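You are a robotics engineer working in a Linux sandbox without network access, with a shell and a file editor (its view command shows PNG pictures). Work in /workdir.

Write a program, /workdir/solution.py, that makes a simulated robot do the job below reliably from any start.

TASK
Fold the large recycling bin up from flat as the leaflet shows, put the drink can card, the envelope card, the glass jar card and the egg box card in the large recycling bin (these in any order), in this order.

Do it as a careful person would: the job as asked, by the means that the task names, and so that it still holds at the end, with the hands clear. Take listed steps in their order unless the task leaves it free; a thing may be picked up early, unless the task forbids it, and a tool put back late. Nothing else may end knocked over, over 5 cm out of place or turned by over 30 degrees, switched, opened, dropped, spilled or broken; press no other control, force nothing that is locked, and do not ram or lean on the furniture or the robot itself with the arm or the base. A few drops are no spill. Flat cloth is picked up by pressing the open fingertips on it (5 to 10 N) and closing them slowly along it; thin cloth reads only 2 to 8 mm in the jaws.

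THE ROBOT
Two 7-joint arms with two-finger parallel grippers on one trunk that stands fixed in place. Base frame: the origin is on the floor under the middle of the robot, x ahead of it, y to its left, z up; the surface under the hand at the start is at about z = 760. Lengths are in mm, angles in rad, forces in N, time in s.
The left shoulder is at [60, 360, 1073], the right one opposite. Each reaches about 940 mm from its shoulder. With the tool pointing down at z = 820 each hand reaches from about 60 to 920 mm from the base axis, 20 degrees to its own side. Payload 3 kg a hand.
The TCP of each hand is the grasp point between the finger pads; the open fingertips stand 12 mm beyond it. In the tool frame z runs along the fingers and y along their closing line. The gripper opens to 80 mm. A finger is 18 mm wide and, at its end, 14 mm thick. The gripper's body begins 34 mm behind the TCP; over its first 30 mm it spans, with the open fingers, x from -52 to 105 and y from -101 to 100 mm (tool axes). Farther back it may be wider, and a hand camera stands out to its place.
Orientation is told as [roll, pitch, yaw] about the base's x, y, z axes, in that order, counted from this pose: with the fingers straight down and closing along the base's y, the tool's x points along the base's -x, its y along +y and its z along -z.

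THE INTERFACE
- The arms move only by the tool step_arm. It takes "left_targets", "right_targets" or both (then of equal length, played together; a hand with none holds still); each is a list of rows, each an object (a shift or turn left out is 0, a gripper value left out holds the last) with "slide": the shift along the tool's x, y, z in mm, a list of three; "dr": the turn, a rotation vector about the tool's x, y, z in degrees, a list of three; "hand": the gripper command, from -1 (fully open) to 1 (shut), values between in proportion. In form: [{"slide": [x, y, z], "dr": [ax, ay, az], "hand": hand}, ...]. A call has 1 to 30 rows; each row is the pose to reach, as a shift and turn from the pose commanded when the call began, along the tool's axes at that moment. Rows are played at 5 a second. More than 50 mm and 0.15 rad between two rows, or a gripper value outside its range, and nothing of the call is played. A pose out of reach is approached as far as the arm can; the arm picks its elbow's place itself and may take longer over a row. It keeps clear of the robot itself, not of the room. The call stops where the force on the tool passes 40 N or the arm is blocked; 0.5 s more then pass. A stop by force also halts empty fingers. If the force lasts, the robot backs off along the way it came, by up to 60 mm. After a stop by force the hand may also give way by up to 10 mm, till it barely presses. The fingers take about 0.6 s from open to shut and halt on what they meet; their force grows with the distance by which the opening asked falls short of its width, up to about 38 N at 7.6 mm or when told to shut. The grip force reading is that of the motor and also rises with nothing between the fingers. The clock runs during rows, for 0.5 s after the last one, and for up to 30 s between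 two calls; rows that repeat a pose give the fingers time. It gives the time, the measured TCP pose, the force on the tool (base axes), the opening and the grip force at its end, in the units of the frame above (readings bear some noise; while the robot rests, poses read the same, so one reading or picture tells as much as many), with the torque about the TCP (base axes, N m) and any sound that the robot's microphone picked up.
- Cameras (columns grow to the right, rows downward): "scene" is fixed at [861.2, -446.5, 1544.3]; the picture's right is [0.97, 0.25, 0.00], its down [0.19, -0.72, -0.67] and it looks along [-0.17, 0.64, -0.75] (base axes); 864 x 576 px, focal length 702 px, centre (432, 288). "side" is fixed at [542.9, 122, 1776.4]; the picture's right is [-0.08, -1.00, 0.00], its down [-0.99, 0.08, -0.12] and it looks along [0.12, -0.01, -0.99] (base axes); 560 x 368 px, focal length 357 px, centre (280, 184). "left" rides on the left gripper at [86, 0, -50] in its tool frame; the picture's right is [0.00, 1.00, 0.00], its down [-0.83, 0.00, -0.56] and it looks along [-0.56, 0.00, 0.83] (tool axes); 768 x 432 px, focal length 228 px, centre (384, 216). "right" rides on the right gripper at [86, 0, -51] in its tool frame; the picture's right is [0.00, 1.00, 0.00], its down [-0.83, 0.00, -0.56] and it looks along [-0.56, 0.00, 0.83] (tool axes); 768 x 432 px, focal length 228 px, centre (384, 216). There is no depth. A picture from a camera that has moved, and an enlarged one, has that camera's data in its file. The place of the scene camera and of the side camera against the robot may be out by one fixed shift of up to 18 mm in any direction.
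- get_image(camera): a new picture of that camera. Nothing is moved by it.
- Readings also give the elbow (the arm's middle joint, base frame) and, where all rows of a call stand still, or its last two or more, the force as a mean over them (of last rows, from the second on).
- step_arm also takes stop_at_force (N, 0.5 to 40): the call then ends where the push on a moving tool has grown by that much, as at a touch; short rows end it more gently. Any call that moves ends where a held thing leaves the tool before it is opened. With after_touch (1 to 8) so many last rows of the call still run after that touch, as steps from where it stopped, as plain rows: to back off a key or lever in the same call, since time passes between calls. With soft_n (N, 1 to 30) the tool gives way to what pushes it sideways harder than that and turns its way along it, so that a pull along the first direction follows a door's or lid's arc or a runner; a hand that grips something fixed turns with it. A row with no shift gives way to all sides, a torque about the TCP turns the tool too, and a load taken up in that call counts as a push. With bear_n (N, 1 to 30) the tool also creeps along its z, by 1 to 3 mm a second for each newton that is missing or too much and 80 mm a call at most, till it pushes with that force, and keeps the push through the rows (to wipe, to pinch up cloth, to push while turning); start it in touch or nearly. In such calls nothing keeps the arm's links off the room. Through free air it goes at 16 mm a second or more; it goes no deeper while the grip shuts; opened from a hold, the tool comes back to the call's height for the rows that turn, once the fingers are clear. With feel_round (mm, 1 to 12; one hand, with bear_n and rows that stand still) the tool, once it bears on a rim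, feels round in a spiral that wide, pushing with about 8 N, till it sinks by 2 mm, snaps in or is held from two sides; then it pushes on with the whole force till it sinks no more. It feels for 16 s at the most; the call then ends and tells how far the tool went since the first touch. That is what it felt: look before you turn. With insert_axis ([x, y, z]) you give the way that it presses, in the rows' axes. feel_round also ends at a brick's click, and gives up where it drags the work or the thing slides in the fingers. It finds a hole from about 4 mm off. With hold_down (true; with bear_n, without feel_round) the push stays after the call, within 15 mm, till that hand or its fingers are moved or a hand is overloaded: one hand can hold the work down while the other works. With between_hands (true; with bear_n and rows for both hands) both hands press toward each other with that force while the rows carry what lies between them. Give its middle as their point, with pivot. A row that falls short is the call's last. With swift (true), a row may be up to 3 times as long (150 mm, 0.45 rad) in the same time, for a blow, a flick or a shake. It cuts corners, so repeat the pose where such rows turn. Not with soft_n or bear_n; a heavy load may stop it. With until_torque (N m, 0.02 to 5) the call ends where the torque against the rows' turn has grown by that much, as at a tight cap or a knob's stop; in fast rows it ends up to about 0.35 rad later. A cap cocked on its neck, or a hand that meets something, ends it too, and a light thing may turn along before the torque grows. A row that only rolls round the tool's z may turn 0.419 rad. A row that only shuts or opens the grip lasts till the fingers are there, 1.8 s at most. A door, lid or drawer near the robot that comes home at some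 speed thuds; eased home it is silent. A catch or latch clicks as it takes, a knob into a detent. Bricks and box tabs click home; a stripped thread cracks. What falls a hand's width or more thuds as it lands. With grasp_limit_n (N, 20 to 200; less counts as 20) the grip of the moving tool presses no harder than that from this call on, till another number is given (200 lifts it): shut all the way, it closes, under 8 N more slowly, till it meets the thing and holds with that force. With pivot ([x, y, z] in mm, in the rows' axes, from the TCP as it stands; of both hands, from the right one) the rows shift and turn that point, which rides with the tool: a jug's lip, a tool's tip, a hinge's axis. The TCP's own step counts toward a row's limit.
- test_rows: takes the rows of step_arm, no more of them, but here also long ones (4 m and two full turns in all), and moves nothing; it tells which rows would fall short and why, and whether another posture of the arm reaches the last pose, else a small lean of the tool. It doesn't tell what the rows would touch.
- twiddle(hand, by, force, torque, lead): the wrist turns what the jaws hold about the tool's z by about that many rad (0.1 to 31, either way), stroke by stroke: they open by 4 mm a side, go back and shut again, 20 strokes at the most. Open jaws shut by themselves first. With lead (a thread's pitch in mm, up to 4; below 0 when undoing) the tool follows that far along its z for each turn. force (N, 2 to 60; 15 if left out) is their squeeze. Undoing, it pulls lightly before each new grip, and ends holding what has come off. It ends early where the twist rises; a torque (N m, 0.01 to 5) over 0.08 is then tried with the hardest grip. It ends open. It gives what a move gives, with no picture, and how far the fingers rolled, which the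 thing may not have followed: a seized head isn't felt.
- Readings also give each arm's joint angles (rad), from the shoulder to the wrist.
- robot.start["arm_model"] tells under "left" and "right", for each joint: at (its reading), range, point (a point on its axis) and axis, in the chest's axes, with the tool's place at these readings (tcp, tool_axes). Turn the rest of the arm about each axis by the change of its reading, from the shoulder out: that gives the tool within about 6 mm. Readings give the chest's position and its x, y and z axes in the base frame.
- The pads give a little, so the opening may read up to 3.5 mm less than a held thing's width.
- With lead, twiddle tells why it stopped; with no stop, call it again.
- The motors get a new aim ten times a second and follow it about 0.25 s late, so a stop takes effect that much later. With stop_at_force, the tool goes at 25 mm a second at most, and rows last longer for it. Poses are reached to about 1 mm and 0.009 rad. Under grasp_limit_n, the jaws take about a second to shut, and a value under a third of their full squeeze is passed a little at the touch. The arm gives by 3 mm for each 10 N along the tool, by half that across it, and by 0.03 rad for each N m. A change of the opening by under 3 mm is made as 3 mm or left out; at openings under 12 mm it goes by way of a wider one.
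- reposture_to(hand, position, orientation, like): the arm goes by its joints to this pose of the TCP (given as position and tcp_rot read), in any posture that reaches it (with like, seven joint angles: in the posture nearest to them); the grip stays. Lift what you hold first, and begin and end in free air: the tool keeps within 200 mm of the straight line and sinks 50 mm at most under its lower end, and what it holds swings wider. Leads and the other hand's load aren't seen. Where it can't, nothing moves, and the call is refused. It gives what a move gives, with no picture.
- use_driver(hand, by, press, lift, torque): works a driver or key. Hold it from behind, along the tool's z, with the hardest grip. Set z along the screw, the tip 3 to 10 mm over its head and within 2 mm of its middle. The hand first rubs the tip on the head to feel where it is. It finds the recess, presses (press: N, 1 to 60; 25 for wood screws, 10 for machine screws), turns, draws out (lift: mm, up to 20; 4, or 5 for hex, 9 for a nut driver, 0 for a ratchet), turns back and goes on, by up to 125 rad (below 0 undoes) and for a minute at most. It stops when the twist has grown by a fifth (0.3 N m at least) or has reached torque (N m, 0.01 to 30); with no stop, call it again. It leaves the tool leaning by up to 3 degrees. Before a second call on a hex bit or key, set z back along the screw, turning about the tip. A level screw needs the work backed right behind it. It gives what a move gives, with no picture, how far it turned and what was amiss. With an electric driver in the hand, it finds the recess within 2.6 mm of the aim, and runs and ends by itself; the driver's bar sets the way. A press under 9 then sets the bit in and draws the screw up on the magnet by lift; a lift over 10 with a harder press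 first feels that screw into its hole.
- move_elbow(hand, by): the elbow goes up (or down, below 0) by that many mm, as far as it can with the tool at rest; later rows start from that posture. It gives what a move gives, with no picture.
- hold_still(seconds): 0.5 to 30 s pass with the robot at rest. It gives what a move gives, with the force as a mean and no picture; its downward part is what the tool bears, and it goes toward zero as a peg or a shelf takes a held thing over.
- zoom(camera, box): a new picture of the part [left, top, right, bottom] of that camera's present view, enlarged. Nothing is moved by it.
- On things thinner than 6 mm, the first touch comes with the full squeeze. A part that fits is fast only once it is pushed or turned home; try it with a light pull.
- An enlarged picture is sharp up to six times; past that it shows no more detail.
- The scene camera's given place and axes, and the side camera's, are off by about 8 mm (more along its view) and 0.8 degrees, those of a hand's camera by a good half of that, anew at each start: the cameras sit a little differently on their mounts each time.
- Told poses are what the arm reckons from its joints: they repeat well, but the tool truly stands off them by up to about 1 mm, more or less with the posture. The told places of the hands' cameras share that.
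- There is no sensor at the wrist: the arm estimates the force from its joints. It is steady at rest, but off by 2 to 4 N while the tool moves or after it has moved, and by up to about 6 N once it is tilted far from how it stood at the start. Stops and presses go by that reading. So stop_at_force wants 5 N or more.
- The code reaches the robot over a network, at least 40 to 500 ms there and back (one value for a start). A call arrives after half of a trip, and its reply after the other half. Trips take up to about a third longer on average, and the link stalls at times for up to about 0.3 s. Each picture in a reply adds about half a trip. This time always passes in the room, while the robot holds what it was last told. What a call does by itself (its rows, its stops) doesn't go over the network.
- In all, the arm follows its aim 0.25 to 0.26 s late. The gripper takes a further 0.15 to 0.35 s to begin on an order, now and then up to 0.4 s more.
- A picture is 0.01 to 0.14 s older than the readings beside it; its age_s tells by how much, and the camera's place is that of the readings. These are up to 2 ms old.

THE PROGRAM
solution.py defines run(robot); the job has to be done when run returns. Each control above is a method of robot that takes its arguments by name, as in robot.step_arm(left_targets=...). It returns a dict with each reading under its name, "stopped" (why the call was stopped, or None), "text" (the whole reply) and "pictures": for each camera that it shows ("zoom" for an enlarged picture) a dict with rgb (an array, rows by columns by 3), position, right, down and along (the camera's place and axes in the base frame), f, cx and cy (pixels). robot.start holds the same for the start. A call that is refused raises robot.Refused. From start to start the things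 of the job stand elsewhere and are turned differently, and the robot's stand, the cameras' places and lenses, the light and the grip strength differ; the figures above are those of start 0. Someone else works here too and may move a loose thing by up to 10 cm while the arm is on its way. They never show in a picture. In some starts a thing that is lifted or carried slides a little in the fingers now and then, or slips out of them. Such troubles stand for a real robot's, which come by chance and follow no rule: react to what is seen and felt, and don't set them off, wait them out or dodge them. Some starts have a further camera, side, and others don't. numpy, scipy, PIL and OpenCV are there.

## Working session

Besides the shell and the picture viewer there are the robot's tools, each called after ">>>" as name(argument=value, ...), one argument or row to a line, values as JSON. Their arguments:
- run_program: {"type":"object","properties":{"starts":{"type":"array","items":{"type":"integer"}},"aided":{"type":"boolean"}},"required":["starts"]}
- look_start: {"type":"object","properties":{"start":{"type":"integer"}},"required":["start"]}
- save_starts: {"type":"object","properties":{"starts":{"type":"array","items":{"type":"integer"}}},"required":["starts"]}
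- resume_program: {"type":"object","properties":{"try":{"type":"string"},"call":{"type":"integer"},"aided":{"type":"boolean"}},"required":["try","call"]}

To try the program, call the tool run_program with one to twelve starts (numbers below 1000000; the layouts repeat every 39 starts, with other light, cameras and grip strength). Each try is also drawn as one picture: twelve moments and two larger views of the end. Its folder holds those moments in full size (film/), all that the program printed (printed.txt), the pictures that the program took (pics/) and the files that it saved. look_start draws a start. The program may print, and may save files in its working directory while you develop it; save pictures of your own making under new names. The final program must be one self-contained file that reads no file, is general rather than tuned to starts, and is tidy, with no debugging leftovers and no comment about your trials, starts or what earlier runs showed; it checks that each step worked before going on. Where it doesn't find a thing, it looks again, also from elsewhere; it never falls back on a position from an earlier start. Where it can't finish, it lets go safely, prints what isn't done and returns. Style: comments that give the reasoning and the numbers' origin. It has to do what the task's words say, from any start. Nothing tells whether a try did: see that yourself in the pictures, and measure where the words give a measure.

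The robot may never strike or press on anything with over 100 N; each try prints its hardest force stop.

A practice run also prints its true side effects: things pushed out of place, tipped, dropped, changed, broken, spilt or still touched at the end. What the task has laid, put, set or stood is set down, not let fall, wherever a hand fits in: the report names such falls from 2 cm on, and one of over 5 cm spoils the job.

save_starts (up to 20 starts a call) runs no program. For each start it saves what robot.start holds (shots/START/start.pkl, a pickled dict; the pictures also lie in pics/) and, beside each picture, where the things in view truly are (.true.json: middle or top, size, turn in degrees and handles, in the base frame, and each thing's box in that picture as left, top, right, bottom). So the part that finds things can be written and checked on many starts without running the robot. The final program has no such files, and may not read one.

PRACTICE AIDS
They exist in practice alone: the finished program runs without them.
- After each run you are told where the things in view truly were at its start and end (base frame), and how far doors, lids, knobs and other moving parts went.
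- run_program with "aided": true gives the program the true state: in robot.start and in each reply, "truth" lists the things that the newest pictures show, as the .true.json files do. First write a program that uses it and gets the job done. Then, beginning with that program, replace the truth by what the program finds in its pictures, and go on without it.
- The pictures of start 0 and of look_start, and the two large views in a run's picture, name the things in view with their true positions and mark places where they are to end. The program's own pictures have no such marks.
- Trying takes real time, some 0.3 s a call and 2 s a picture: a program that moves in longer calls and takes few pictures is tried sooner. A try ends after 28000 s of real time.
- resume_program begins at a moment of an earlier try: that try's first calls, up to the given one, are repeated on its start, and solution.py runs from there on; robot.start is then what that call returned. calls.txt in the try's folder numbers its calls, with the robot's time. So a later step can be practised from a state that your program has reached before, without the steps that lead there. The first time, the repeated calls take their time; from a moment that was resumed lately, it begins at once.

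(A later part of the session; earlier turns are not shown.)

```bash
cd /workdir && cat solution.py | sed -n 1,420p
```

```text
"""Fold the large recycling bin up from its flat blank, then put the four named cards in it.

As on the leaflet, the long walls go up first. At each end their ears are then turned in, and the
end flap is rolled over the ears till its tab clicks into the floor. Everything is found with the
hands' cameras, by fitting the outline of a model, and every step is checked by eye, grip or ear.

Lengths are in mm, angles in degrees, forces in N. The bin's frame has u along the floor (the
end at +u is the one being folded), v across it (+v faces the robot) and z up from the table.
Sizes of things were measured in rectified pictures, those of the robot are from its description.
"""
import contextlib
import functools
import math

import cv2
import numpy as np
from scipy.optimize import least_squares
from scipy.spatial.transform import Rotation

TABLE = 760.0
UP = np.array([0.0, 0.0, 1.0])
AHEAD = np.array([1.0, 0.0, 0.0])
LEFT = np.array([0.0, 1.0, 0.0])

# The gripper.
TIP = 12.0                      # the fingertips stand this far beyond the TCP
FINGER = 14.0                   # a finger's thickness at its end
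OPEN = 80.0

# The blank: its thickness, and the distances of its creases and edges from its middle.
SHEET = 2.0
WALL_HINGE, WALL_EDGE = 51.0, 107.4                             # long walls, along v
EAR_HINGE = 73.4                                                # their ears, along u
END_HINGE, TOP_HINGE, INNER_HINGE, END_EDGE = 75.8, 132.7, 137.5, 192.8   # end flaps, along u


class Trouble(Exception):
    """A step has failed for good."""


class Halted(Trouble):
    """A move has ended early: by a force, at the arm's reach, or as its load slipped out."""


def attempts(count, failure):
    """Loop so many times; a loop that isn't left by then has failed."""
    yield from range(count)
    raise Trouble(failure)


# ---------------------------------------------------------------------------------- geometry

def cos(angle):
    return math.cos(math.radians(angle))


def sin(angle):
    return math.sin(math.radians(angle))


def ramp(x, start, end):
    """0 up to start, 1 from end on, linear in between."""
    return min(1.0, max(0.0, (x - start) / (end - start)))


def steps(start, end, most):
    """Even steps of at most `most` that leave start and arrive at end."""
    return np.linspace(start, end, max(1, math.ceil(abs(end - start) / most)) + 1)[1:]


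def wrap(angle, period=360.0):
    return (angle + period / 2) % period - period / 2


def turned(axis, angle):
    """The matrix of a turn about an axis."""
    axis = np.asarray(axis, float)
    return Rotation.from_rotvec(axis / np.linalg.norm(axis) * math.radians(angle)).as_matrix()


def pointing_down(camera_side, lean_toward=None, lean=0.0):
    """Tool axes: fingers down, the camera on the given side, the hand's top leaning if asked."""
    axes = np.column_stack([camera_side, np.cross(-UP, camera_side), -UP])
    return turned(np.cross(UP, lean_toward), lean) @ axes if lean else axes


class Frame:
    """A place on the table with its axes u and v."""

    def __init__(self, x, y, yaw):
        self.origin = np.array([x, y, TABLE])
        self.axes = turned(UP, yaw)
        self.u, self.v = self.axes[:, 0], self.axes[:, 1]

    def at(self, u, v, z=0.0):
        return self.origin + self.axes @ np.array([u, v, z], float)

    def grid(self, us, vs, zs):
        """All points with these coordinates; one of the three is a single number."""
        points = np.stack(np.meshgrid(us, vs, zs, indexing="ij"), -1)
        return self.origin + np.squeeze(points) @ self.axes.T

    def local(self, point):
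        return (point - self.origin) @ self.axes


# ------------------------------------------------------------------------------------ vision
# Colours are told by ratios, which shade and exposure leave alone. Red/green and blue/green are
# about 0.55 and 0.68 on the bin, 0.66 and 1.38 on the table, 1.25 and 0.68 on the wooden holder;
# the cameras' colour casts move them by up to 0.1.

AGREES = 0.55       # a model in the right place matches 0.7 of its outline or more
CORNERS = np.array([(1, 1), (-1, 1), (-1, -1), (1, -1)])


def is_green(rgb):
    red, green, blue = np.moveaxis(rgb, -1, 0)
    return (red < 0.8 * green) & (blue < 0.92 * green) & (green > 12)


def is_blue(rgb):
    red, green, blue = np.moveaxis(rgb, -1, 0)
    return (red < 0.88 * green) & (blue > 1.15 * green) & (blue > 40)


def is_wood(rgb):
    red, green, blue = np.moveaxis(rgb, -1, 0)
    return (red > 0.98 * green) & (red < 1.6 * green) & (blue < 0.9 * red) & (red > 20)


class View:
    """A picture with its camera. `mount` is that camera's own error: a shift, then a turn."""

    def __init__(self, picture, mount):
        self.rgb = cv2.GaussianBlur(np.asarray(picture["rgb"], np.float32), (0, 0), 0.6)
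        self.position = np.array(picture["position"], float)
        self.axes = np.array([picture["right"], picture["down"], picture["along"]], float)
        self.focal = picture["f"]
        self.centre = np.array([picture["cx"], picture["cy"]]) - 0.5
        self.mount = mount

    def project(self, points):
        local = (points - self.position) @ self.axes.T - self.mount[:3]
        local = local @ Rotation.from_rotvec(self.mount[3:], degrees=True).as_matrix()
        return self.centre + self.focal * local[..., :2] / np.maximum(local[..., 2:], 10.0)

    def cast(self, points):
        """Where the camera's rays through these points meet the table."""
        rays = points - self.position
        return self.position + rays * (TABLE - self.position[2]) / rays[..., 2:]

    def sample(self, pixels, image=None):
        """The picture (or an image of its size) at a 2-d array of pixels; zero outside it."""
        pixels = pixels.astype(np.float32)
        image = self.rgb if image is None else image
        return cv2.remap(image, pixels[..., 0], pixels[..., 1], cv2.INTER_LINEAR)

    def colours(self, points):
        """The picture at a 2-d array of points in the room."""
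        return self.sample(self.project(points))


def table_grid(xs, ys, height=0.0):
    """Points over the table, with x down the rows and y along them."""
    return np.stack(np.broadcast_arrays(xs[:, None], ys[None, :], TABLE + height), -1)


class Thing:
    """A thing of convex plates and one colour, followed by its outline in the pictures.

    `state` holds its place (x, y, yaw) and the angles of its hinges, if it has any.
    """
    name = thickness = colour = half_size = None

    def __init__(self):
        self.state = {"x": 0.0, "y": 0.0, "yaw": 0.0}

    @property
    def place(self):
        return np.array([self.state[key] for key in ("x", "y", "yaw")])

    @property
    def frame(self):
        return Frame(*self.place)

    def distance(self, points):
        """How near to its footprint the nearest of these points is; below zero inside it."""
        return (np.abs(self.frame.local(points)[:, :2]) - self.half_size).max(1).min()

    def loose_hinges(self):
        """The hinges that give a little at every touch, and so are measured every time."""
        return []

    def plates(self):
        """For each plate, its corners on the lower and on the upper face, as (2, corners, 3)."""
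        raise NotImplementedError

    def slab(self, outline):
        return np.array([[(u, v, z) for u, v in outline] for z in (0.0, self.thickness)])

    def silhouette(self, view):
        mask = np.zeros(view.rgb.shape[:2], np.float32)
        for plate in self.plates():
            corners = np.round(view.project(plate.reshape(-1, 3)) * 16).astype(np.int32)
            cv2.fillConvexPoly(mask, cv2.convexHull(corners), 1.0, shift=4)
        return mask

    def outline(self, view):
        """Points, 3 mm apart, of the plates' edges that lie on the silhouette in this view.

        Gives their weights over all plates' corners (so that they move with the state) and their
        outward normals in the picture.
        """
        plates = self.plates()
        total = sum(plate.size // 3 for plate in plates)
        weights, normals, first = [], [], 0
        for plate in plates:
            count, pixels = plate.shape[1], view.project(plate)
            for i in range(count):
                j = (i + 1) % count
                along = (pixels[:, j] - pixels[:, i]).sum(0)
                normal = np.array([along[1], -along[0]]) / (np.linalg.norm(along) + 1e-9)
                if normal @ (pixels[:, [i, j]].mean((0, 1)) - pixels.mean((0, 1))) < 0:
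                    normal = -normal
                face = first + count * np.argmax(pixels[:, [i, j]].sum(1) @ normal)
                length = np.linalg.norm(plate[0, j] - plate[0, i])
                for share in np.arange(2.5, length - 2.0, 3.0) / length:
                    weights.append(np.zeros(total))
                    weights[-1][[face + i, face + j]] = 1 - share, share
                    normals.append(normal)
            first += 2 * count
        weights, normals = np.array(weights), np.array(normals)
        pixels = view.project(weights @ self.corners())
        beyond = pixels[:, None] + normals[:, None] * np.array([2.0, 4.0])[:, None]
        keep = view.sample(beyond, self.silhouette(view)).max(1) < 0.5
        keep &= ((pixels > 4) & (pixels < np.array(view.rgb.shape[1::-1]) - 5)).all(1)
        return weights[keep], normals[keep]

    def corners(self):
        return np.vstack([plate.reshape(-1, 3) for plate in self.plates()])

    def edge_offsets(self, view, pixels, normals, reach):
        """How far along each normal the thing's colour ends (pixels); nan where it doesn't."""
        offsets = np.arange(-reach - 2.5, reach + 2.6, 0.5)
        strips = view.sample(pixels[:, None] + normals[:, None] * offsets[:, None])
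        own = self.colour(strips)
        tint = strips[own].sum(0) + 1
        tint /= np.linalg.norm(tint)
        change = strips[:, 6:-2] - strips[:, 2:-6]      # mere shading of its own colour counts for little
        contrast = np.linalg.norm(change - 0.75 * (change @ tint)[..., None] * tint, axis=-1)
        score = contrast * (own[:, :-8] & ~own[:, 8:]) / (1 + (offsets[4:-4] / reach) ** 2)
        best = np.clip(score.argmax(1), 1, score.shape[1] - 2)
        before, peak, after = (contrast[np.arange(len(best)), best + k] for k in (-1, 0, 1))
        vertex = np.clip((after - before) / np.maximum(2 * (2 * peak - before - after), 1e-3), -1, 1)
        return np.where(score.max(1) > 4, offsets[4:-4][best] + 0.5 * vertex, np.nan)

    def agreement(self, view):
        """The share of the outline that the picture bears out."""
        weights, normals = self.outline(view)
        if len(weights) < 6:
            return 0.0
        pixels = view.project(weights @ self.corners())
        return float(np.mean(np.abs(self.edge_offsets(view, pixels, normals, 3)) < 1.6))

    def fit(self, views, hinges=(), mounts=(), reaches=(12, 6, 3, 2)):
        """Move the thing, the named hinges and the given mounts till the outlines agree.

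        Edges are sought within ever smaller reaches (pixels). Gives the worst view's agreement.
        """
        keys = ["x", "y", "yaw", *hinges]
        start = np.concatenate([[self.state[key] for key in keys], *mounts])
        # Weak pulls keep what the pictures don't show in place; mounts are off by 4 mm and 0.5 deg.
        rest = np.concatenate([start[:len(keys)], np.zeros(6 * len(mounts))])
        spread = np.array([10.0] * len(keys) + ([4.0] * 3 + [0.5] * 3) * len(mounts))

        def take(values):
            self.state.update(zip(keys, map(float, values)))
            for i, mount in enumerate(mounts):
                mount[:] = values[len(keys) + 6 * i:][:6]

        def misfit(values):
            take(values)
            corners = self.corners()
            misses = [((view.project(weights @ corners) - found) * normals).sum(1)
                      for view, weights, normals, found in edges]
            # Far misses are other things' edges, so they count for little more than near ones.
            capped = [reach / 4 * np.arctan(4 * miss / reach) for miss in misses]
            return np.concatenate([(values - rest) / spread] + capped)

        for reach in reaches:
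            edges = []
            for view in views:
                weights, normals = self.outline(view)
                if len(weights):
                    pixels = view.project(weights @ self.corners())
                    offsets = self.edge_offsets(view, pixels, normals, reach)
                    found, ok = pixels + normals * offsets[:, None], ~np.isnan(offsets)
                    edges.append((view, weights[ok], normals[ok], found[ok]))
            start = least_squares(misfit, start, x_scale=spread, max_nfev=12).x
            take(start)
        return min(self.agreement(view) for view in views)

    def search(self, view, xs, ys, yaws):
        """Put the thing where its colour best fills its shape and ends at the rim (score 0 to 1).

        The picture and the shape are both cast on the table along the camera's rays.
        """
        cell, half = xs[1] - xs[0], 70
        shown = self.colour(view.colours(table_grid(xs, ys))).astype(np.float32)
        best, middle = -1.0, self.frame.origin
        for yaw in yaws:
            self.state["yaw"] = yaw
            inside = np.zeros((2 * half + 1,) * 2, np.uint8)
            for plate in self.plates():
                cells = (view.cast(plate.reshape(-1, 3)) - middle)[:, 1::-1] / cell + half
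                cv2.fillConvexPoly(inside, cv2.convexHull(np.round(cells).astype(np.int32)), 1)
            rim = cv2.dilate(inside, np.ones((9, 9), np.uint8)) - inside
            kernel = (inside / inside.sum() - rim / rim.sum()).astype(np.float32)
            score = cv2.filter2D(shown, -1, kernel, borderType=cv2.BORDER_CONSTANT)
            row, column = np.unravel_index(score.argmax(), score.shape)
            if score[row, column] > best:
                best = float(score[row, column])
                place = dict(x=float(xs[row]), y=float(ys[column]), yaw=float(yaw))
        self.state.update(place)
        return best

    def scan(self, view, hinge, angles):
        """Set a hinge to the angle at which the thing covers most of its colour and least else."""
        gain = 2 * self.colour(view.rgb).astype(np.float32) - 1

        def score(angle):
            self.state[hinge] = angle
            return float((self.silhouette(view) * gain).sum())

        self.state[hinge] = float(max(angles, key=score))


def sign_name(*signs):
    return "".join("+" if sign > 0 else "-" for sign in signs)


class Bin(Thing):
    """The blank. Hinges are named by their signs along u and v: 'wall+', 'ear+-', 'inner-'."""
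    name, thickness, colour = "bin", SHEET, staticmethod(is_green)
    half_size = (END_HINGE + 1, WALL_HINGE + 1)
    WALL = [(EAR_HINGE, WALL_HINGE), (EAR_HINGE, WALL_EDGE),
            (-EAR_HINGE, WALL_EDGE), (-EAR_HINGE, WALL_HINGE)]
    EAR = [(EAR_HINGE, 52.5), (117.0, 52.5), (120.0, 56.0),
           (120.0, 89.7), (95.5, 104.5), (EAR_HINGE, 105.5)]
    END = {"outer": (END_HINGE, 51.5, TOP_HINGE, 51.5),     # from u, half width, to u, half width
           "top": (TOP_HINGE, 48.4, INNER_HINGE, 48.4),
           "inner": (INNER_HINGE, 48.4, END_EDGE, 45.3)}

    def __init__(self):
        super().__init__()
        for s in "+-":
            self.state.update({part + s: 0.0 for part in ("wall", "ear+", "ear-", *self.END)})

    def swap_ends(self):
        """Describe the same bin with its frame turned half round."""
        self.state = {key.translate(str.maketrans("+-", "-+")): value for key, value in self.state.items()}
        self.state["yaw"] += 180

    def loose_hinges(self):
        if min(self.state["outer+"], self.state["outer-"]) > 80:        # finished, it is rigid
            return []
        return [name for name, angle in self.state.items()
                if (name[:-1] == "wall" and angle > 45) or (name[:-1] == "outer" and 5 < angle < 60)]

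    def plates(self):
        def fold(points, name, axis, through):
            through = np.array([*through, SHEET / 2])
            return (points - through) @ turned(axis, self.state[name]).T + through

        plates = [self.slab(CORNERS * (END_HINGE, WALL_HINGE))]
        for s in (1, -1):
            wall = "wall" + sign_name(s), (s, 0, 0), (0, s * WALL_HINGE)
            plates.append(fold(self.slab(self.WALL) * (1, s, 1), *wall))
            for e in (1, -1):
                ear = "ear" + sign_name(e, s), (0, -e, 0), (e * EAR_HINGE, 0)
                plates.append(fold(fold(self.slab(self.EAR) * (e, s, 1), *ear), *wall))
            chain = []
            for part, (u0, half0, u1, half1) in self.END.items():
                chain.insert(0, (part + sign_name(s), (0, -s, 0), (s * u0, 0)))
                points = self.slab([(u0, half0), (u1, half1), (u1, -half1), (u0, -half0)]) * (s, 1, 1)
                for hinge in chain:
                    points = fold(points, *hinge)
                plates.append(points)
        frame = self.frame
        return [frame.origin + points @ frame.axes.T for points in plates]


class Holder(Thing):
    """The wooden block in which the cards stand."""
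    name, thickness, colour = "card holder", 18.0, staticmethod(is_wood)
    half_size = (95.0, 50.0)

    def plates(self):
        frame = self.frame
        return [frame.origin + self.slab(CORNERS * self.half_size) @ frame.axes.T]


# ------------------------------------------------------------------------------------- hands

REACH = 710.0       # from shoulder to wrist; at 719 the arm is straight and its elbow may flip
ELBOW_OUT = [-0.8, 0.4, 0.9, 2.3, -0.3, 0.7, -1.3]      # joint angles (rad), the upper arm tilted outward


class Hand:
    """One arm, moved by poses in the base frame: (position, tool axes, opening or None)."""

    def __init__(self, robot, name, readings):
        self.robot, self.name = robot, name
        self.readings = readings        # the newest of all readings, shared by both hands
        self.outward = LEFT if name == "left" else -LEFT
        self.shoulder = 60 * AHEAD + 360 * self.outward + 1073 * UP
        self.mount = np.zeros(6)
        self.clicked = False

    @property
```

```bash
cd /workdir && sed -n 420,900p solution.py
```

```text
    @property
    def position(self):
        return np.array(self.readings[self.name + "_position"], float)

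    @property
    def axes(self):
        turn = Rotation.from_euler("xyz", self.readings[self.name + "_tcp_rot"])
        return turn.as_matrix() @ pointing_down(-AHEAD)

    @property
    def width(self):
        return self.readings[self.name + "_width"]

    @property
    def holds(self):
        """Whether the fingers squeeze a card; by its faces it reads 2.2, by its edges 29."""
        return self.width > 1.5 and self.readings[self.name + "_gripper_force"] > 8

    @property
    def load(self):
        """With how much force the hand presses down."""
        return self.readings[self.name + "_force"][2]

    def note(self, reply):
        self.readings.update(reply)
        self.clicked |= "click" in str(reply.get("heard", ""))
        return reply

    def view(self):
        return View(self.robot.get_image(camera=self.name)["pictures"][self.name], self.mount)

    def close_up(self, view, points):
        """An enlarged view of these points; `view` is the hand's present one."""
        pixels, size = view.project(points), np.array(view.rgb.shape[1::-1])
        low, high = pixels.min(0), pixels.max(0)
        half = size * max((high - low) / size) / 2
        box = np.clip([(low + high) / 2 - half, (low + high) / 2 + half], 0, size).round().astype(int)
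        reply = self.robot.zoom(camera=self.name, box=box.ravel().tolist())
        return View(reply["pictures"]["zoom"], self.mount)

    def wait(self, seconds):
        self.note(self.robot.hold_still(seconds=seconds))

    def spread_elbow(self):
        """Swing the elbow outward with the tool in place: the forearm then clears the other wrist."""
        with contextlib.suppress(self.robot.Refused):
            self.note(self.robot.reposture_to(hand=self.name, position=self.position.tolist(), like=ELBOW_OUT,
                                              orientation=self.readings[self.name + "_tcp_rot"]))

    def excess(self, position, axes, opening=None):
        """By how much a pose is out of reach. The wrist is 207 behind the TCP, 88 off its axis."""
        arm = position - 207 * axes[:, 2] - self.shoulder
        along = arm @ axes[:, 2]
        return math.hypot(math.sqrt(arm @ arm - along ** 2) - 88, along) - REACH

    def row(self, position, axes, opening):
        """A pose as a row of step_arm, drawn in toward the shoulder if it is out of reach."""
        inward = (self.shoulder - position) * (1, 1, 0)
        position = position + inward / np.linalg.norm(inward) * max(0.0, self.excess(position, axes))
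        turn = Rotation.from_matrix(self.axes.T @ axes).as_rotvec(degrees=True)
        row = {"slide": ((position - self.position) @ self.axes).tolist(), "dr": turn.tolist()}
        if opening is not None:
            row["hand"] = float(np.clip(1 - 2 * opening / OPEN, -1, 1))
        return row

    def play(self, poses, holding=False, **options):
        """Go through poses, five a second; raise Halted if the hand doesn't get through."""
        poses = list(poses)
        while poses:
            poses[:1] = self.line(poses[:1], mm=48, degrees=8.5)     # the most that a row may do
            rows = [self.row(*pose) for pose in poses[:30]]
            stop = self.note(self.robot.step_arm(**{self.name + "_targets": rows}, **options))["stopped"]
            if stop and "held thing left" in stop and not holding:
                # Card that folds away under the fingers sets this off as well, so go on.
                poses = poses[max(1, int(stop.split()[3]) - 1):]
            elif stop:
                raise Halted(f"the {self.name} hand was {stop}")
            elif "bear_n" not in options and np.linalg.norm(self.position - poses[len(rows) - 1][0]) > 10:
                raise Halted(f"the {self.name} hand fell short")
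            else:
                poses = poses[30:]

    def lean_and_yaw(self, axes):
        """The tool's lean (a level rotation vector) and its yaw, unwrapped to the wrist's range."""
        axis = np.cross(-UP, axes[:, 2])
        lean = axis * math.atan2(np.linalg.norm(axis), -axes[2, 2]) / (np.linalg.norm(axis) + 1e-12)
        x, y, _ = -Rotation.from_rotvec(-lean).apply(axes[:, 0])
        middle = -62 * self.outward[1]      # the yaw at the middle of the last joint's range
        return np.append(np.degrees(lean), middle + wrap(math.degrees(math.atan2(y, x)) - middle))

    def turn_from(self, axes):
        """How far the hand has turned about the vertical from these axes."""
        return self.lean_and_yaw(self.axes)[3] - self.lean_and_yaw(axes)[3]

    def line(self, poses, mm=40.0, degrees=7.5):
        """Poses along straight lines from where the hand is through the given ones."""
        position, angles, path = self.position, self.lean_and_yaw(self.axes), []
        for goal, axes, opening in poses:
            shift, turn = goal - position, self.lean_and_yaw(axes) - angles
            rows = max(1, np.linalg.norm(shift) / mm, np.linalg.norm(turn) / degrees)
            for share in steps(0, 1, 1 / rows):
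                *lean, yaw = angles + turn * share
                now = Rotation.from_rotvec(lean, degrees=True).as_matrix() @ turned(UP, yaw)
                path.append((position + shift * share, now @ pointing_down(-AHEAD), opening))
            position, angles = goal, angles + turn
        return path

    def go(self, *poses, mm=40.0, **options):
        self.play(self.line(poses, mm), **options)

    def approach(self, *poses, **options):
        """Go as far as the hand can; tell whether it arrived."""
        try:
            self.go(*poses, **options)
        except Halted:
            return False
        return True

    def shifted(self, shift, opening=None):
        return self.position + shift, self.axes, opening

    def pinch(self, position, axes):
        """Shut the fingers at this pose and tell how wide they stay."""
        self.play([(position, axes, 0)] * 4)
        return self.width

    def touch_down(self, depth):
        """Sink slowly till the fingertips meet something; tell whether they did."""
        return not self.approach(self.shifted(-UP * depth), mm=1.5, stop_at_force=6)

    def let_go(self):
        """Open, and draw back along the fingers till they are clear of the bin."""
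        self.approach(*[self.shifted(0, max(self.width, 36))] * 3)
        self.approach(self.shifted(-90 * self.axes[:, 2]))


def backs_off(step):
    """If the hand is halted in this step it lets go, and the step gives None."""
    @functools.wraps(step)
    def guarded(hand, *arguments, **options):
        try:
            return step(hand, *arguments, **options)
        except Halted:
            hand.let_go()
            return None
    return guarded


def by_edge(point, axes, side, opening=0.0):
    """The pose that puts the fingertips' outer edge on the given side at this point."""
    across = math.copysign(opening / 2 + FINGER, axes[:, 1] @ side)
    return point - axes @ (0, across, TIP), axes, opening


# ----------------------------------------------------------------------------------- finding

SEARCH_X, SEARCH_Y = np.arange(250.0, 1050.0, 4.0), np.arange(-650.0, 750.0, 4.0)


def park(hand):
    """Out of the other arm's way, high over the room between the robot and the table."""
    hand.approach(hand.shifted(UP * max(0.0, TABLE + 140 - hand.position[2])),
                  (370 * AHEAD + 520 * hand.outward + 1040 * UP, pointing_down(-AHEAD), None))


def find(thing, hand):
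    """Find a flat thing from high above, from further places if need be."""
    for ahead, aside in ((480, 300), (480, 170), (630, 300), (630, 170), (480, 450)):
        hand.approach((ahead * AHEAD + aside * hand.outward + 1040 * UP, pointing_down(-AHEAD), 0))
        view = hand.view()
        thing.state.update(x=ahead + 150.0, y=(aside - 120) * hand.outward[1])
        if thing.search(view, SEARCH_X, SEARCH_Y, range(0, 180, 4)) > AGREES:
            thing.fit([view])
            return
    raise Trouble(f"I can't see the {thing.name}")


def calibrate(thing, hand):
    """View a thing from three sides: that tells its place and how the camera sits on the hand.

    The hand also steps aside between them, or a twisted camera would look like a twisted thing.
    """
    for _ in attempts(3, f"my views of the {thing.name} don't agree"):
        views = []
        for yaw, aside in ((0, -50), (-80, 50), (-160, -50)):
            side = turned(UP, yaw * hand.outward[1]) @ -AHEAD
            position = thing.frame.at(0, 0, 210) + 30 * (side - AHEAD) + aside * hand.outward
            hand.approach((position, pointing_down(side), 0))
            views.append(hand.view())
        thing.fit(views[:1], mounts=[hand.mount], reaches=(16, 8, 4))
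        if thing.fit(views, mounts=[hand.mount], reaches=(16, 8, 4, 2)) > AGREES:
            return views
        hand.mount[:] = 0       # the thing may have been moved between the views
        find(thing, hand)


def bare_strip(views, y):
    """The x of the table's near edge and of the game board's: the steps to and from its blue."""
    xs, ys = np.arange(200.0, 1050.0), np.arange(y - 300, y + 300, 4.0)     # the strip is over 250 deep
    colours = [view.colours(table_grid(xs, ys)) for view in views]
    bare = np.mean([is_blue(rgb) | is_green(rgb) for rgb in colours], axis=(0, 2))
    step = np.correlate(bare, np.repeat([-1.0, 1.0], 12), "valid") / 12
    edge = step[:550].argmax()
    if step[edge] < 0.25:
        raise Trouble("I can't see the table's edge")
    return xs[edge + 12], xs[edge + 12 + 250 + step[edge + 250:].argmin()]


def locate(thing, hand, pose, scans=None):
    """Measure a thing from pose(frame), with the hinges in scans ({name: angles to try}).

    If it isn't where it should be, it is searched for and measured again over its new place;
    if it doesn't show at all, the hand looks from higher up.
    """
    def match(view):
        thing.fit([view], reaches=(24, 12, 6))
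        for hinge, angles in (scans or {}).items():
            thing.scan(view, hinge, angles)
        return thing.fit([view], sorted({*thing.loose_hinges(), *(scans or {})})) > AGREES

    height = 0
    for _ in attempts(5, f"I have lost sight of the {thing.name}"):
        position, axes, opening = pose(thing.frame)
        hand.approach((position + UP * height, axes, opening))
        view, before, (x, y, yaw) = hand.view(), dict(thing.state), thing.place
        if not match(view):
            thing.state.update(before)
            near = np.arange(-400.0, 400.0, 4.0)
            thing.search(view, x + near, y + near, yaw + np.arange(-90, 91, 5))
            if not match(view):
                thing.state.update(before)
                height += 40
                continue
        if np.linalg.norm(thing.place - (x, y, yaw)) < 20:
            return view
        height = 0


# ---------------------------------------------------------------------- laying the blank out

def track_blank(job):
    """See where the left hand's last stroke has taken the blank."""
    hand, blank = job.left, job.bin
    x, y = (hand.position[:2] + blank.place[:2]) / 2
    hand.approach((np.array([x - 20, y, TABLE + 200]), pointing_down(LEFT), 0))
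    view = hand.view()
    if blank.search(view, SEARCH_X, SEARCH_Y, range(0, 180, 4)) < 0.6 or blank.fit([view]) < 0.5:
        find(blank, hand)


@backs_off
def slide_fingertip(hand, points, pace=8):
    """Set the shut fingers' tip down at the first point and slide it lightly through the others."""
    # Leaning, the hand has one known low edge. Toward the robot it also reaches further; on a near
    # stroke away from the robot it leans the other way, so the finger trails and the wrist stays bent.
    side = AHEAD if points[0][0] < points[-1][0] < 650 else -AHEAD
    axes = pointing_down(LEFT, side, 15)
    poses = [by_edge(point, axes, side) for point in points]
    start = poses[0][0]
    hand.go((start + UP * 70, axes, 0), (start + UP * 9, axes, 0))
    if hand.touch_down(14):
        level = UP * (hand.position[2] - start[2])
        path = hand.line([(position + level, axes, 0) for position, _, _ in poses[1:]], pace)
        hand.play([hand.shifted(0)] * 3 + path, bear_n=5, insert_axis=(-UP @ axes).tolist())
    hand.go(hand.shifted(UP * 60, 0))


def clearance(thing, holder, shift):
    """How near a thing comes to the holder on this shift."""
    corners = [plate[0] for plate in thing.plates()]
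    rim = np.vstack([c + (np.roll(c, 1, 0) - c) * share for c in corners for share in np.arange(0, 1, 0.1)])
    return min(holder.distance(rim + shift * share) for share in np.linspace(0, 1, 12))


def drag(job, routes, gain, pace=8):
    """Drag the blank on the first route that clears the holder; tell by what share it followed."""
    blank, middle = job.bin, job.bin.frame.origin
    room = min(clearance(blank, job.holder, 0 * UP), 15) - 2
    shift = next((route for route in routes if clearance(blank, job.holder, route) > room), routes[-1])
    shift = shift * min(1.0, 150 / np.linalg.norm(shift))
    start = middle - gain * shift / 6       # the fingertip slips forward on the floor panel
    start[0] = min(start[0], job.board - 90)
    slide_fingertip(job.left, [start, start + gain * shift], pace)
    track_blank(job)
    return (blank.frame.origin - middle) @ shift / (shift @ shift)


def pull_off_board(job):
    """Draw the blank off the game board briskly, like a tablecloth, so that cards under it stay.

    It is drawn 80 clear of the board, as long as its middle stays 50 from the table's edge.
    """
    for _ in range(4):
        overlap = job.bin.corners()[:, 0].max() - job.board
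        way = min(overlap + 80, job.bin.state["x"] - job.edge - 50)
        if way < 35:
            return
        drag(job, [-way * AHEAD, way * (LEFT / 2 - AHEAD), 60 * LEFT], 1.1, pace=38)


def loose_cards(view, xs, ys, least):
    """A frame for each card on the bare table that shows `least` mm2 within these bounds."""
    points = table_grid(xs, ys, 3)
    rgb = view.colours(points) + 1
    # Against the table, white has 1.5 times its red and 0.7 of its blue; wood has 0.5 of its blue.
    red, green, blue = np.moveaxis(rgb / np.median(rgb[is_blue(rgb)], 0), -1, 0)
    white = ((red > 1.3 * green) & (blue > 0.6 * green)).astype(np.uint8)
    white = cv2.morphologyEx(white, cv2.MORPH_OPEN, np.ones((2, 2), np.uint8))
    white = cv2.morphologyEx(white, cv2.MORPH_CLOSE, np.ones((9, 9), np.uint8))     # over the print
    count, labels = cv2.connectedComponents(white)

    def boxed(patch, yaw):      # how much of the bounds a box round the patch takes in
        own, every = (part[..., :2] @ turned(UP, yaw)[:2, :2] for part in (patch, points))
        return np.sum(((every >= own.min(0)) & (every <= own.max(0))).all(-1))

    cards = []
    for patch in (points[labels == label] for label in range(1, count)):
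        if len(patch) > least and np.ptp(patch, axis=0).max() < 50:
            yaw = min(range(-90, 0, 3), key=functools.partial(boxed, patch))
            corner = (patch @ turned(UP, yaw)).min(0)
            x, y, _ = turned(UP, yaw) @ (corner + 13.5)     # the white of a card is 24 to 30 wide
            cards.append(Frame(x, y, wrap(yaw, 90)))
    return cards


def take_by_edges(hand, card, axes):
    """Pinch a lying card gently by two edges, a millimetre over the table; tell whether it came."""
    position = card.at(0, 0, TIP)
    hand.approach((position + UP * 80, axes, 44), (position + UP * 40, axes, 44))
    if hand.approach((position + UP * 6, axes, 44), mm=5, stop_at_force=8) and hand.touch_down(9):
        hand.approach(*[hand.shifted(UP, 0)] * 8, grasp_limit_n=20)
    hand.approach(hand.shifted(UP * 10))
    return hand.holds


def put_strays_back(job):
    """Put back cards that have come along with the blank.

    They follow it by 70 at the most, so taking them 32 back leaves each within 40 of its place.
    """
    hand, y = job.left, job.bin.state["y"]
    hand.approach((np.array([job.board - 40, y, TABLE + 150]), pointing_down(-AHEAD), 0))
    xs, ys = job.board + np.arange(-90, -4), y + np.arange(-180, 180)
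    for card in loose_cards(hand.view(), xs, ys, 80):
        axes = pointing_down(-card.u)
        if hand.excess(card.at(0, 0, TIP) + 32 * AHEAD, axes) < 0:
            if take_by_edges(hand, card, axes):
                hand.approach(hand.shifted(32 * AHEAD))
                hand.touch_down(13)
            hand.approach(*[hand.shifted(UP, 40)] * 3, hand.shifted(UP * 70, 40), grasp_limit_n=200)


def swing_points(frame, turn):
    """Where to push on the far flap's side for this turn, which way, and the point it turns about."""
    side = math.copysign(1, frame.v @ AHEAD)
    end = -math.copysign(1, turn) * side
    reach = 47.5 + 9 * abs(frame.v @ LEFT)      # the flap's half width and the finger's
    return frame.at(150 * end, side * reach), -side * frame.v, frame.at(-78 * end, 0)


def swing(job, turn):
    """Turn the blank by pushing the side of its far flap toward the robot."""
    touch, way, pivot = swing_points(job.bin.frame, turn)
    arc = [pivot + turned(UP, angle) @ (touch - pivot) for angle in steps(0, turn, 1.8)]
    slide_fingertip(job.left, [touch - 8 * way, touch] + arc)
    track_blank(job)


def work_place(job):
    """The nearest place (x, y, yaw) for folding, and whether the bin stands near enough to it.

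    At 82 from the table's edge the near wall overhangs it, and both arms reach best. Where that
    would cramp the left arm, the bin goes to 140, with room for a finger on the table beside it.
    To the right, the hand that holds the flap down (245 from the middle) has to clear the holder.
    """
    ahead = job.edge + (82 if job.edge > 430 else 140)
    least = max(job.holder.corners()[:, 1].max() + 245, 170)
    most = max(least + 24, 250)
    x, y, yaw = job.bin.place
    return (np.array([ahead, np.clip(y, least + 12, most - 12), 90]),
            abs(x - ahead) < 14 and least < y < most and abs(yaw - 90) < 7)


def lay_out(job):
    """Bring the flat blank lengthwise in front of the robot, by drags and swings."""
    blank = job.bin
    if blank.corners()[:, 0].max() > job.board - 30:
        pull_off_board(job)
        put_strays_back(job)
    gain = 1.1      # stroke per shift: the fingertip grips the blank little better than the table does
    for _ in attempts(16, "the blank won't go where I can fold it"):
        blank.state["yaw"] %= 180
        frame, (goal, ready) = blank.frame, work_place(job)
        if ready:
            return
        turn, shift = 90 - blank.state["yaw"], Frame(*goal).origin - frame.origin
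        if abs(turn) >= 7:
            # Start the swing where it will end at the work place, with the finger 45 off the board
            # and within reach (x up to 850), and with the flaps (235 with a margin) off the holder.
            touch, _, pivot = swing_points(frame, turn)
            shift = shift - (turned(UP, turn) - np.eye(3)) @ (frame.origin - pivot)
            spare = min(job.board - 45 - touch[0], 850 - touch[0])
            shift[0] = min(shift[0], spare - 12)
            shift[1] = max(shift[1], job.holder.corners()[:, 1].max() + 235 - frame.origin[1])
            ready = spare > 0 and -25 < shift[0] < 40 and -90 < shift[1] < 15
        if ready:
            swing(job, float(np.clip(turn, -50, 50)))
        else:
            followed = drag(job, [shift, LEFT * max(shift[1], 30)], gain)
            gain = float(np.clip(gain / max(followed, 0.1), 1.0, 1.6))


# ----------------------------------------------------------------------------------- folding
# The creases spring back by some 70 degrees, so every panel is bent well past its place. The right
# hand keeps the bin from sliding, the left one folds and, between its steps, measures the bin.

END_WALL = 73.4     # the middle of a finished end wall, along u
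SPLAY = -13.0       # an ear's angle once its wall is up: the table bends it outward on the way


def over_end(frame):
    return frame.at(110, 0, 150), pointing_down(frame.u), OPEN


def stand_back(job):
    """Take the left arm out of the right one's way."""
    job.left.approach((job.bin.frame.at(230, 0, 150), pointing_down(job.bin.frame.u), OPEN))
    job.left.spread_elbow()


def measure(job, scans=None):
    """Measure the bin with the left hand's camera, from over the end that is being folded."""
    return locate(job.bin, job.left, over_end, scans)


@backs_off
def pinch_wall(hand, position, axes, opening, least):
    """Come down astride a wall and pinch it; tell whether the fingers stay `least` apart."""
    if np.linalg.norm(hand.position - position) > 12:
        hand.go(hand.shifted(UP * max(0.0, TABLE + 105 - hand.position[2]), opening),
                (position + UP * (TABLE + 105 - position[2]), axes, opening))
    hand.go((position, axes, opening), mm=15)
    return hand.pinch(position, axes) > least


@backs_off
def slide_bin(hand, box, goal, grip, tipped=None):
    """Slide the bin to a place (x, y, yaw) by a grip, holding it in the pose `tipped` on the way."""
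    start, frame = box.place, box.frame

    def at(share, pose):
        now = Frame(*(start + (goal - start) * share))
        return now.at(*frame.local(pose[0])), now.axes @ frame.axes.T @ pose[1], 0

    rows = max(1, np.linalg.norm((goal - start)[:2]) / 20, abs(goal[2] - start[2]) / 7.5)
    way = [at(share, tipped or grip) for share in (0, 0, *steps(0, 1, 1 / rows))]
    try:
        hand.play(way + [at(1, grip)] * 2, holding=True)
    finally:        # the bin has come as far as the hand has
        turn = hand.turn_from(grip[1])
        x, y, _ = hand.position + turned(UP, turn) @ (frame.origin - grip[0])
        box.state.update(x=x, y=y, yaw=start[2] + turn)


@backs_off
def hold_flap_down(hand, frame):
    """Press the idle end flap on the table with two wide-set fingertips, so it can't turn."""
    for lean in range(3, 16):       # as upright as the reach allows, for the camera to clear the cards
        axes = pointing_down(-frame.u, -frame.u, lean)
        position = frame.at(-152, 0, SHEET) - TIP * axes[:, 2]
        if hand.excess(position, axes) < -2:
            break
    hand.go((position + UP * 110, axes, 76), (position + UP * 7, axes, 76))
    hand.touch_down(12)
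    hand.play([(hand.position, axes, 76)] * 6,      # 25 N leaves a margin to the arm's stop at 40
              bear_n=25, hold_down=True, insert_axis=(-UP @ axes).tolist())


@backs_off
def raise_wall(hand, frame, side, begun):
    """Push on a long wall's edge, carry it up by friction, and hold it bent over till it sets."""
```

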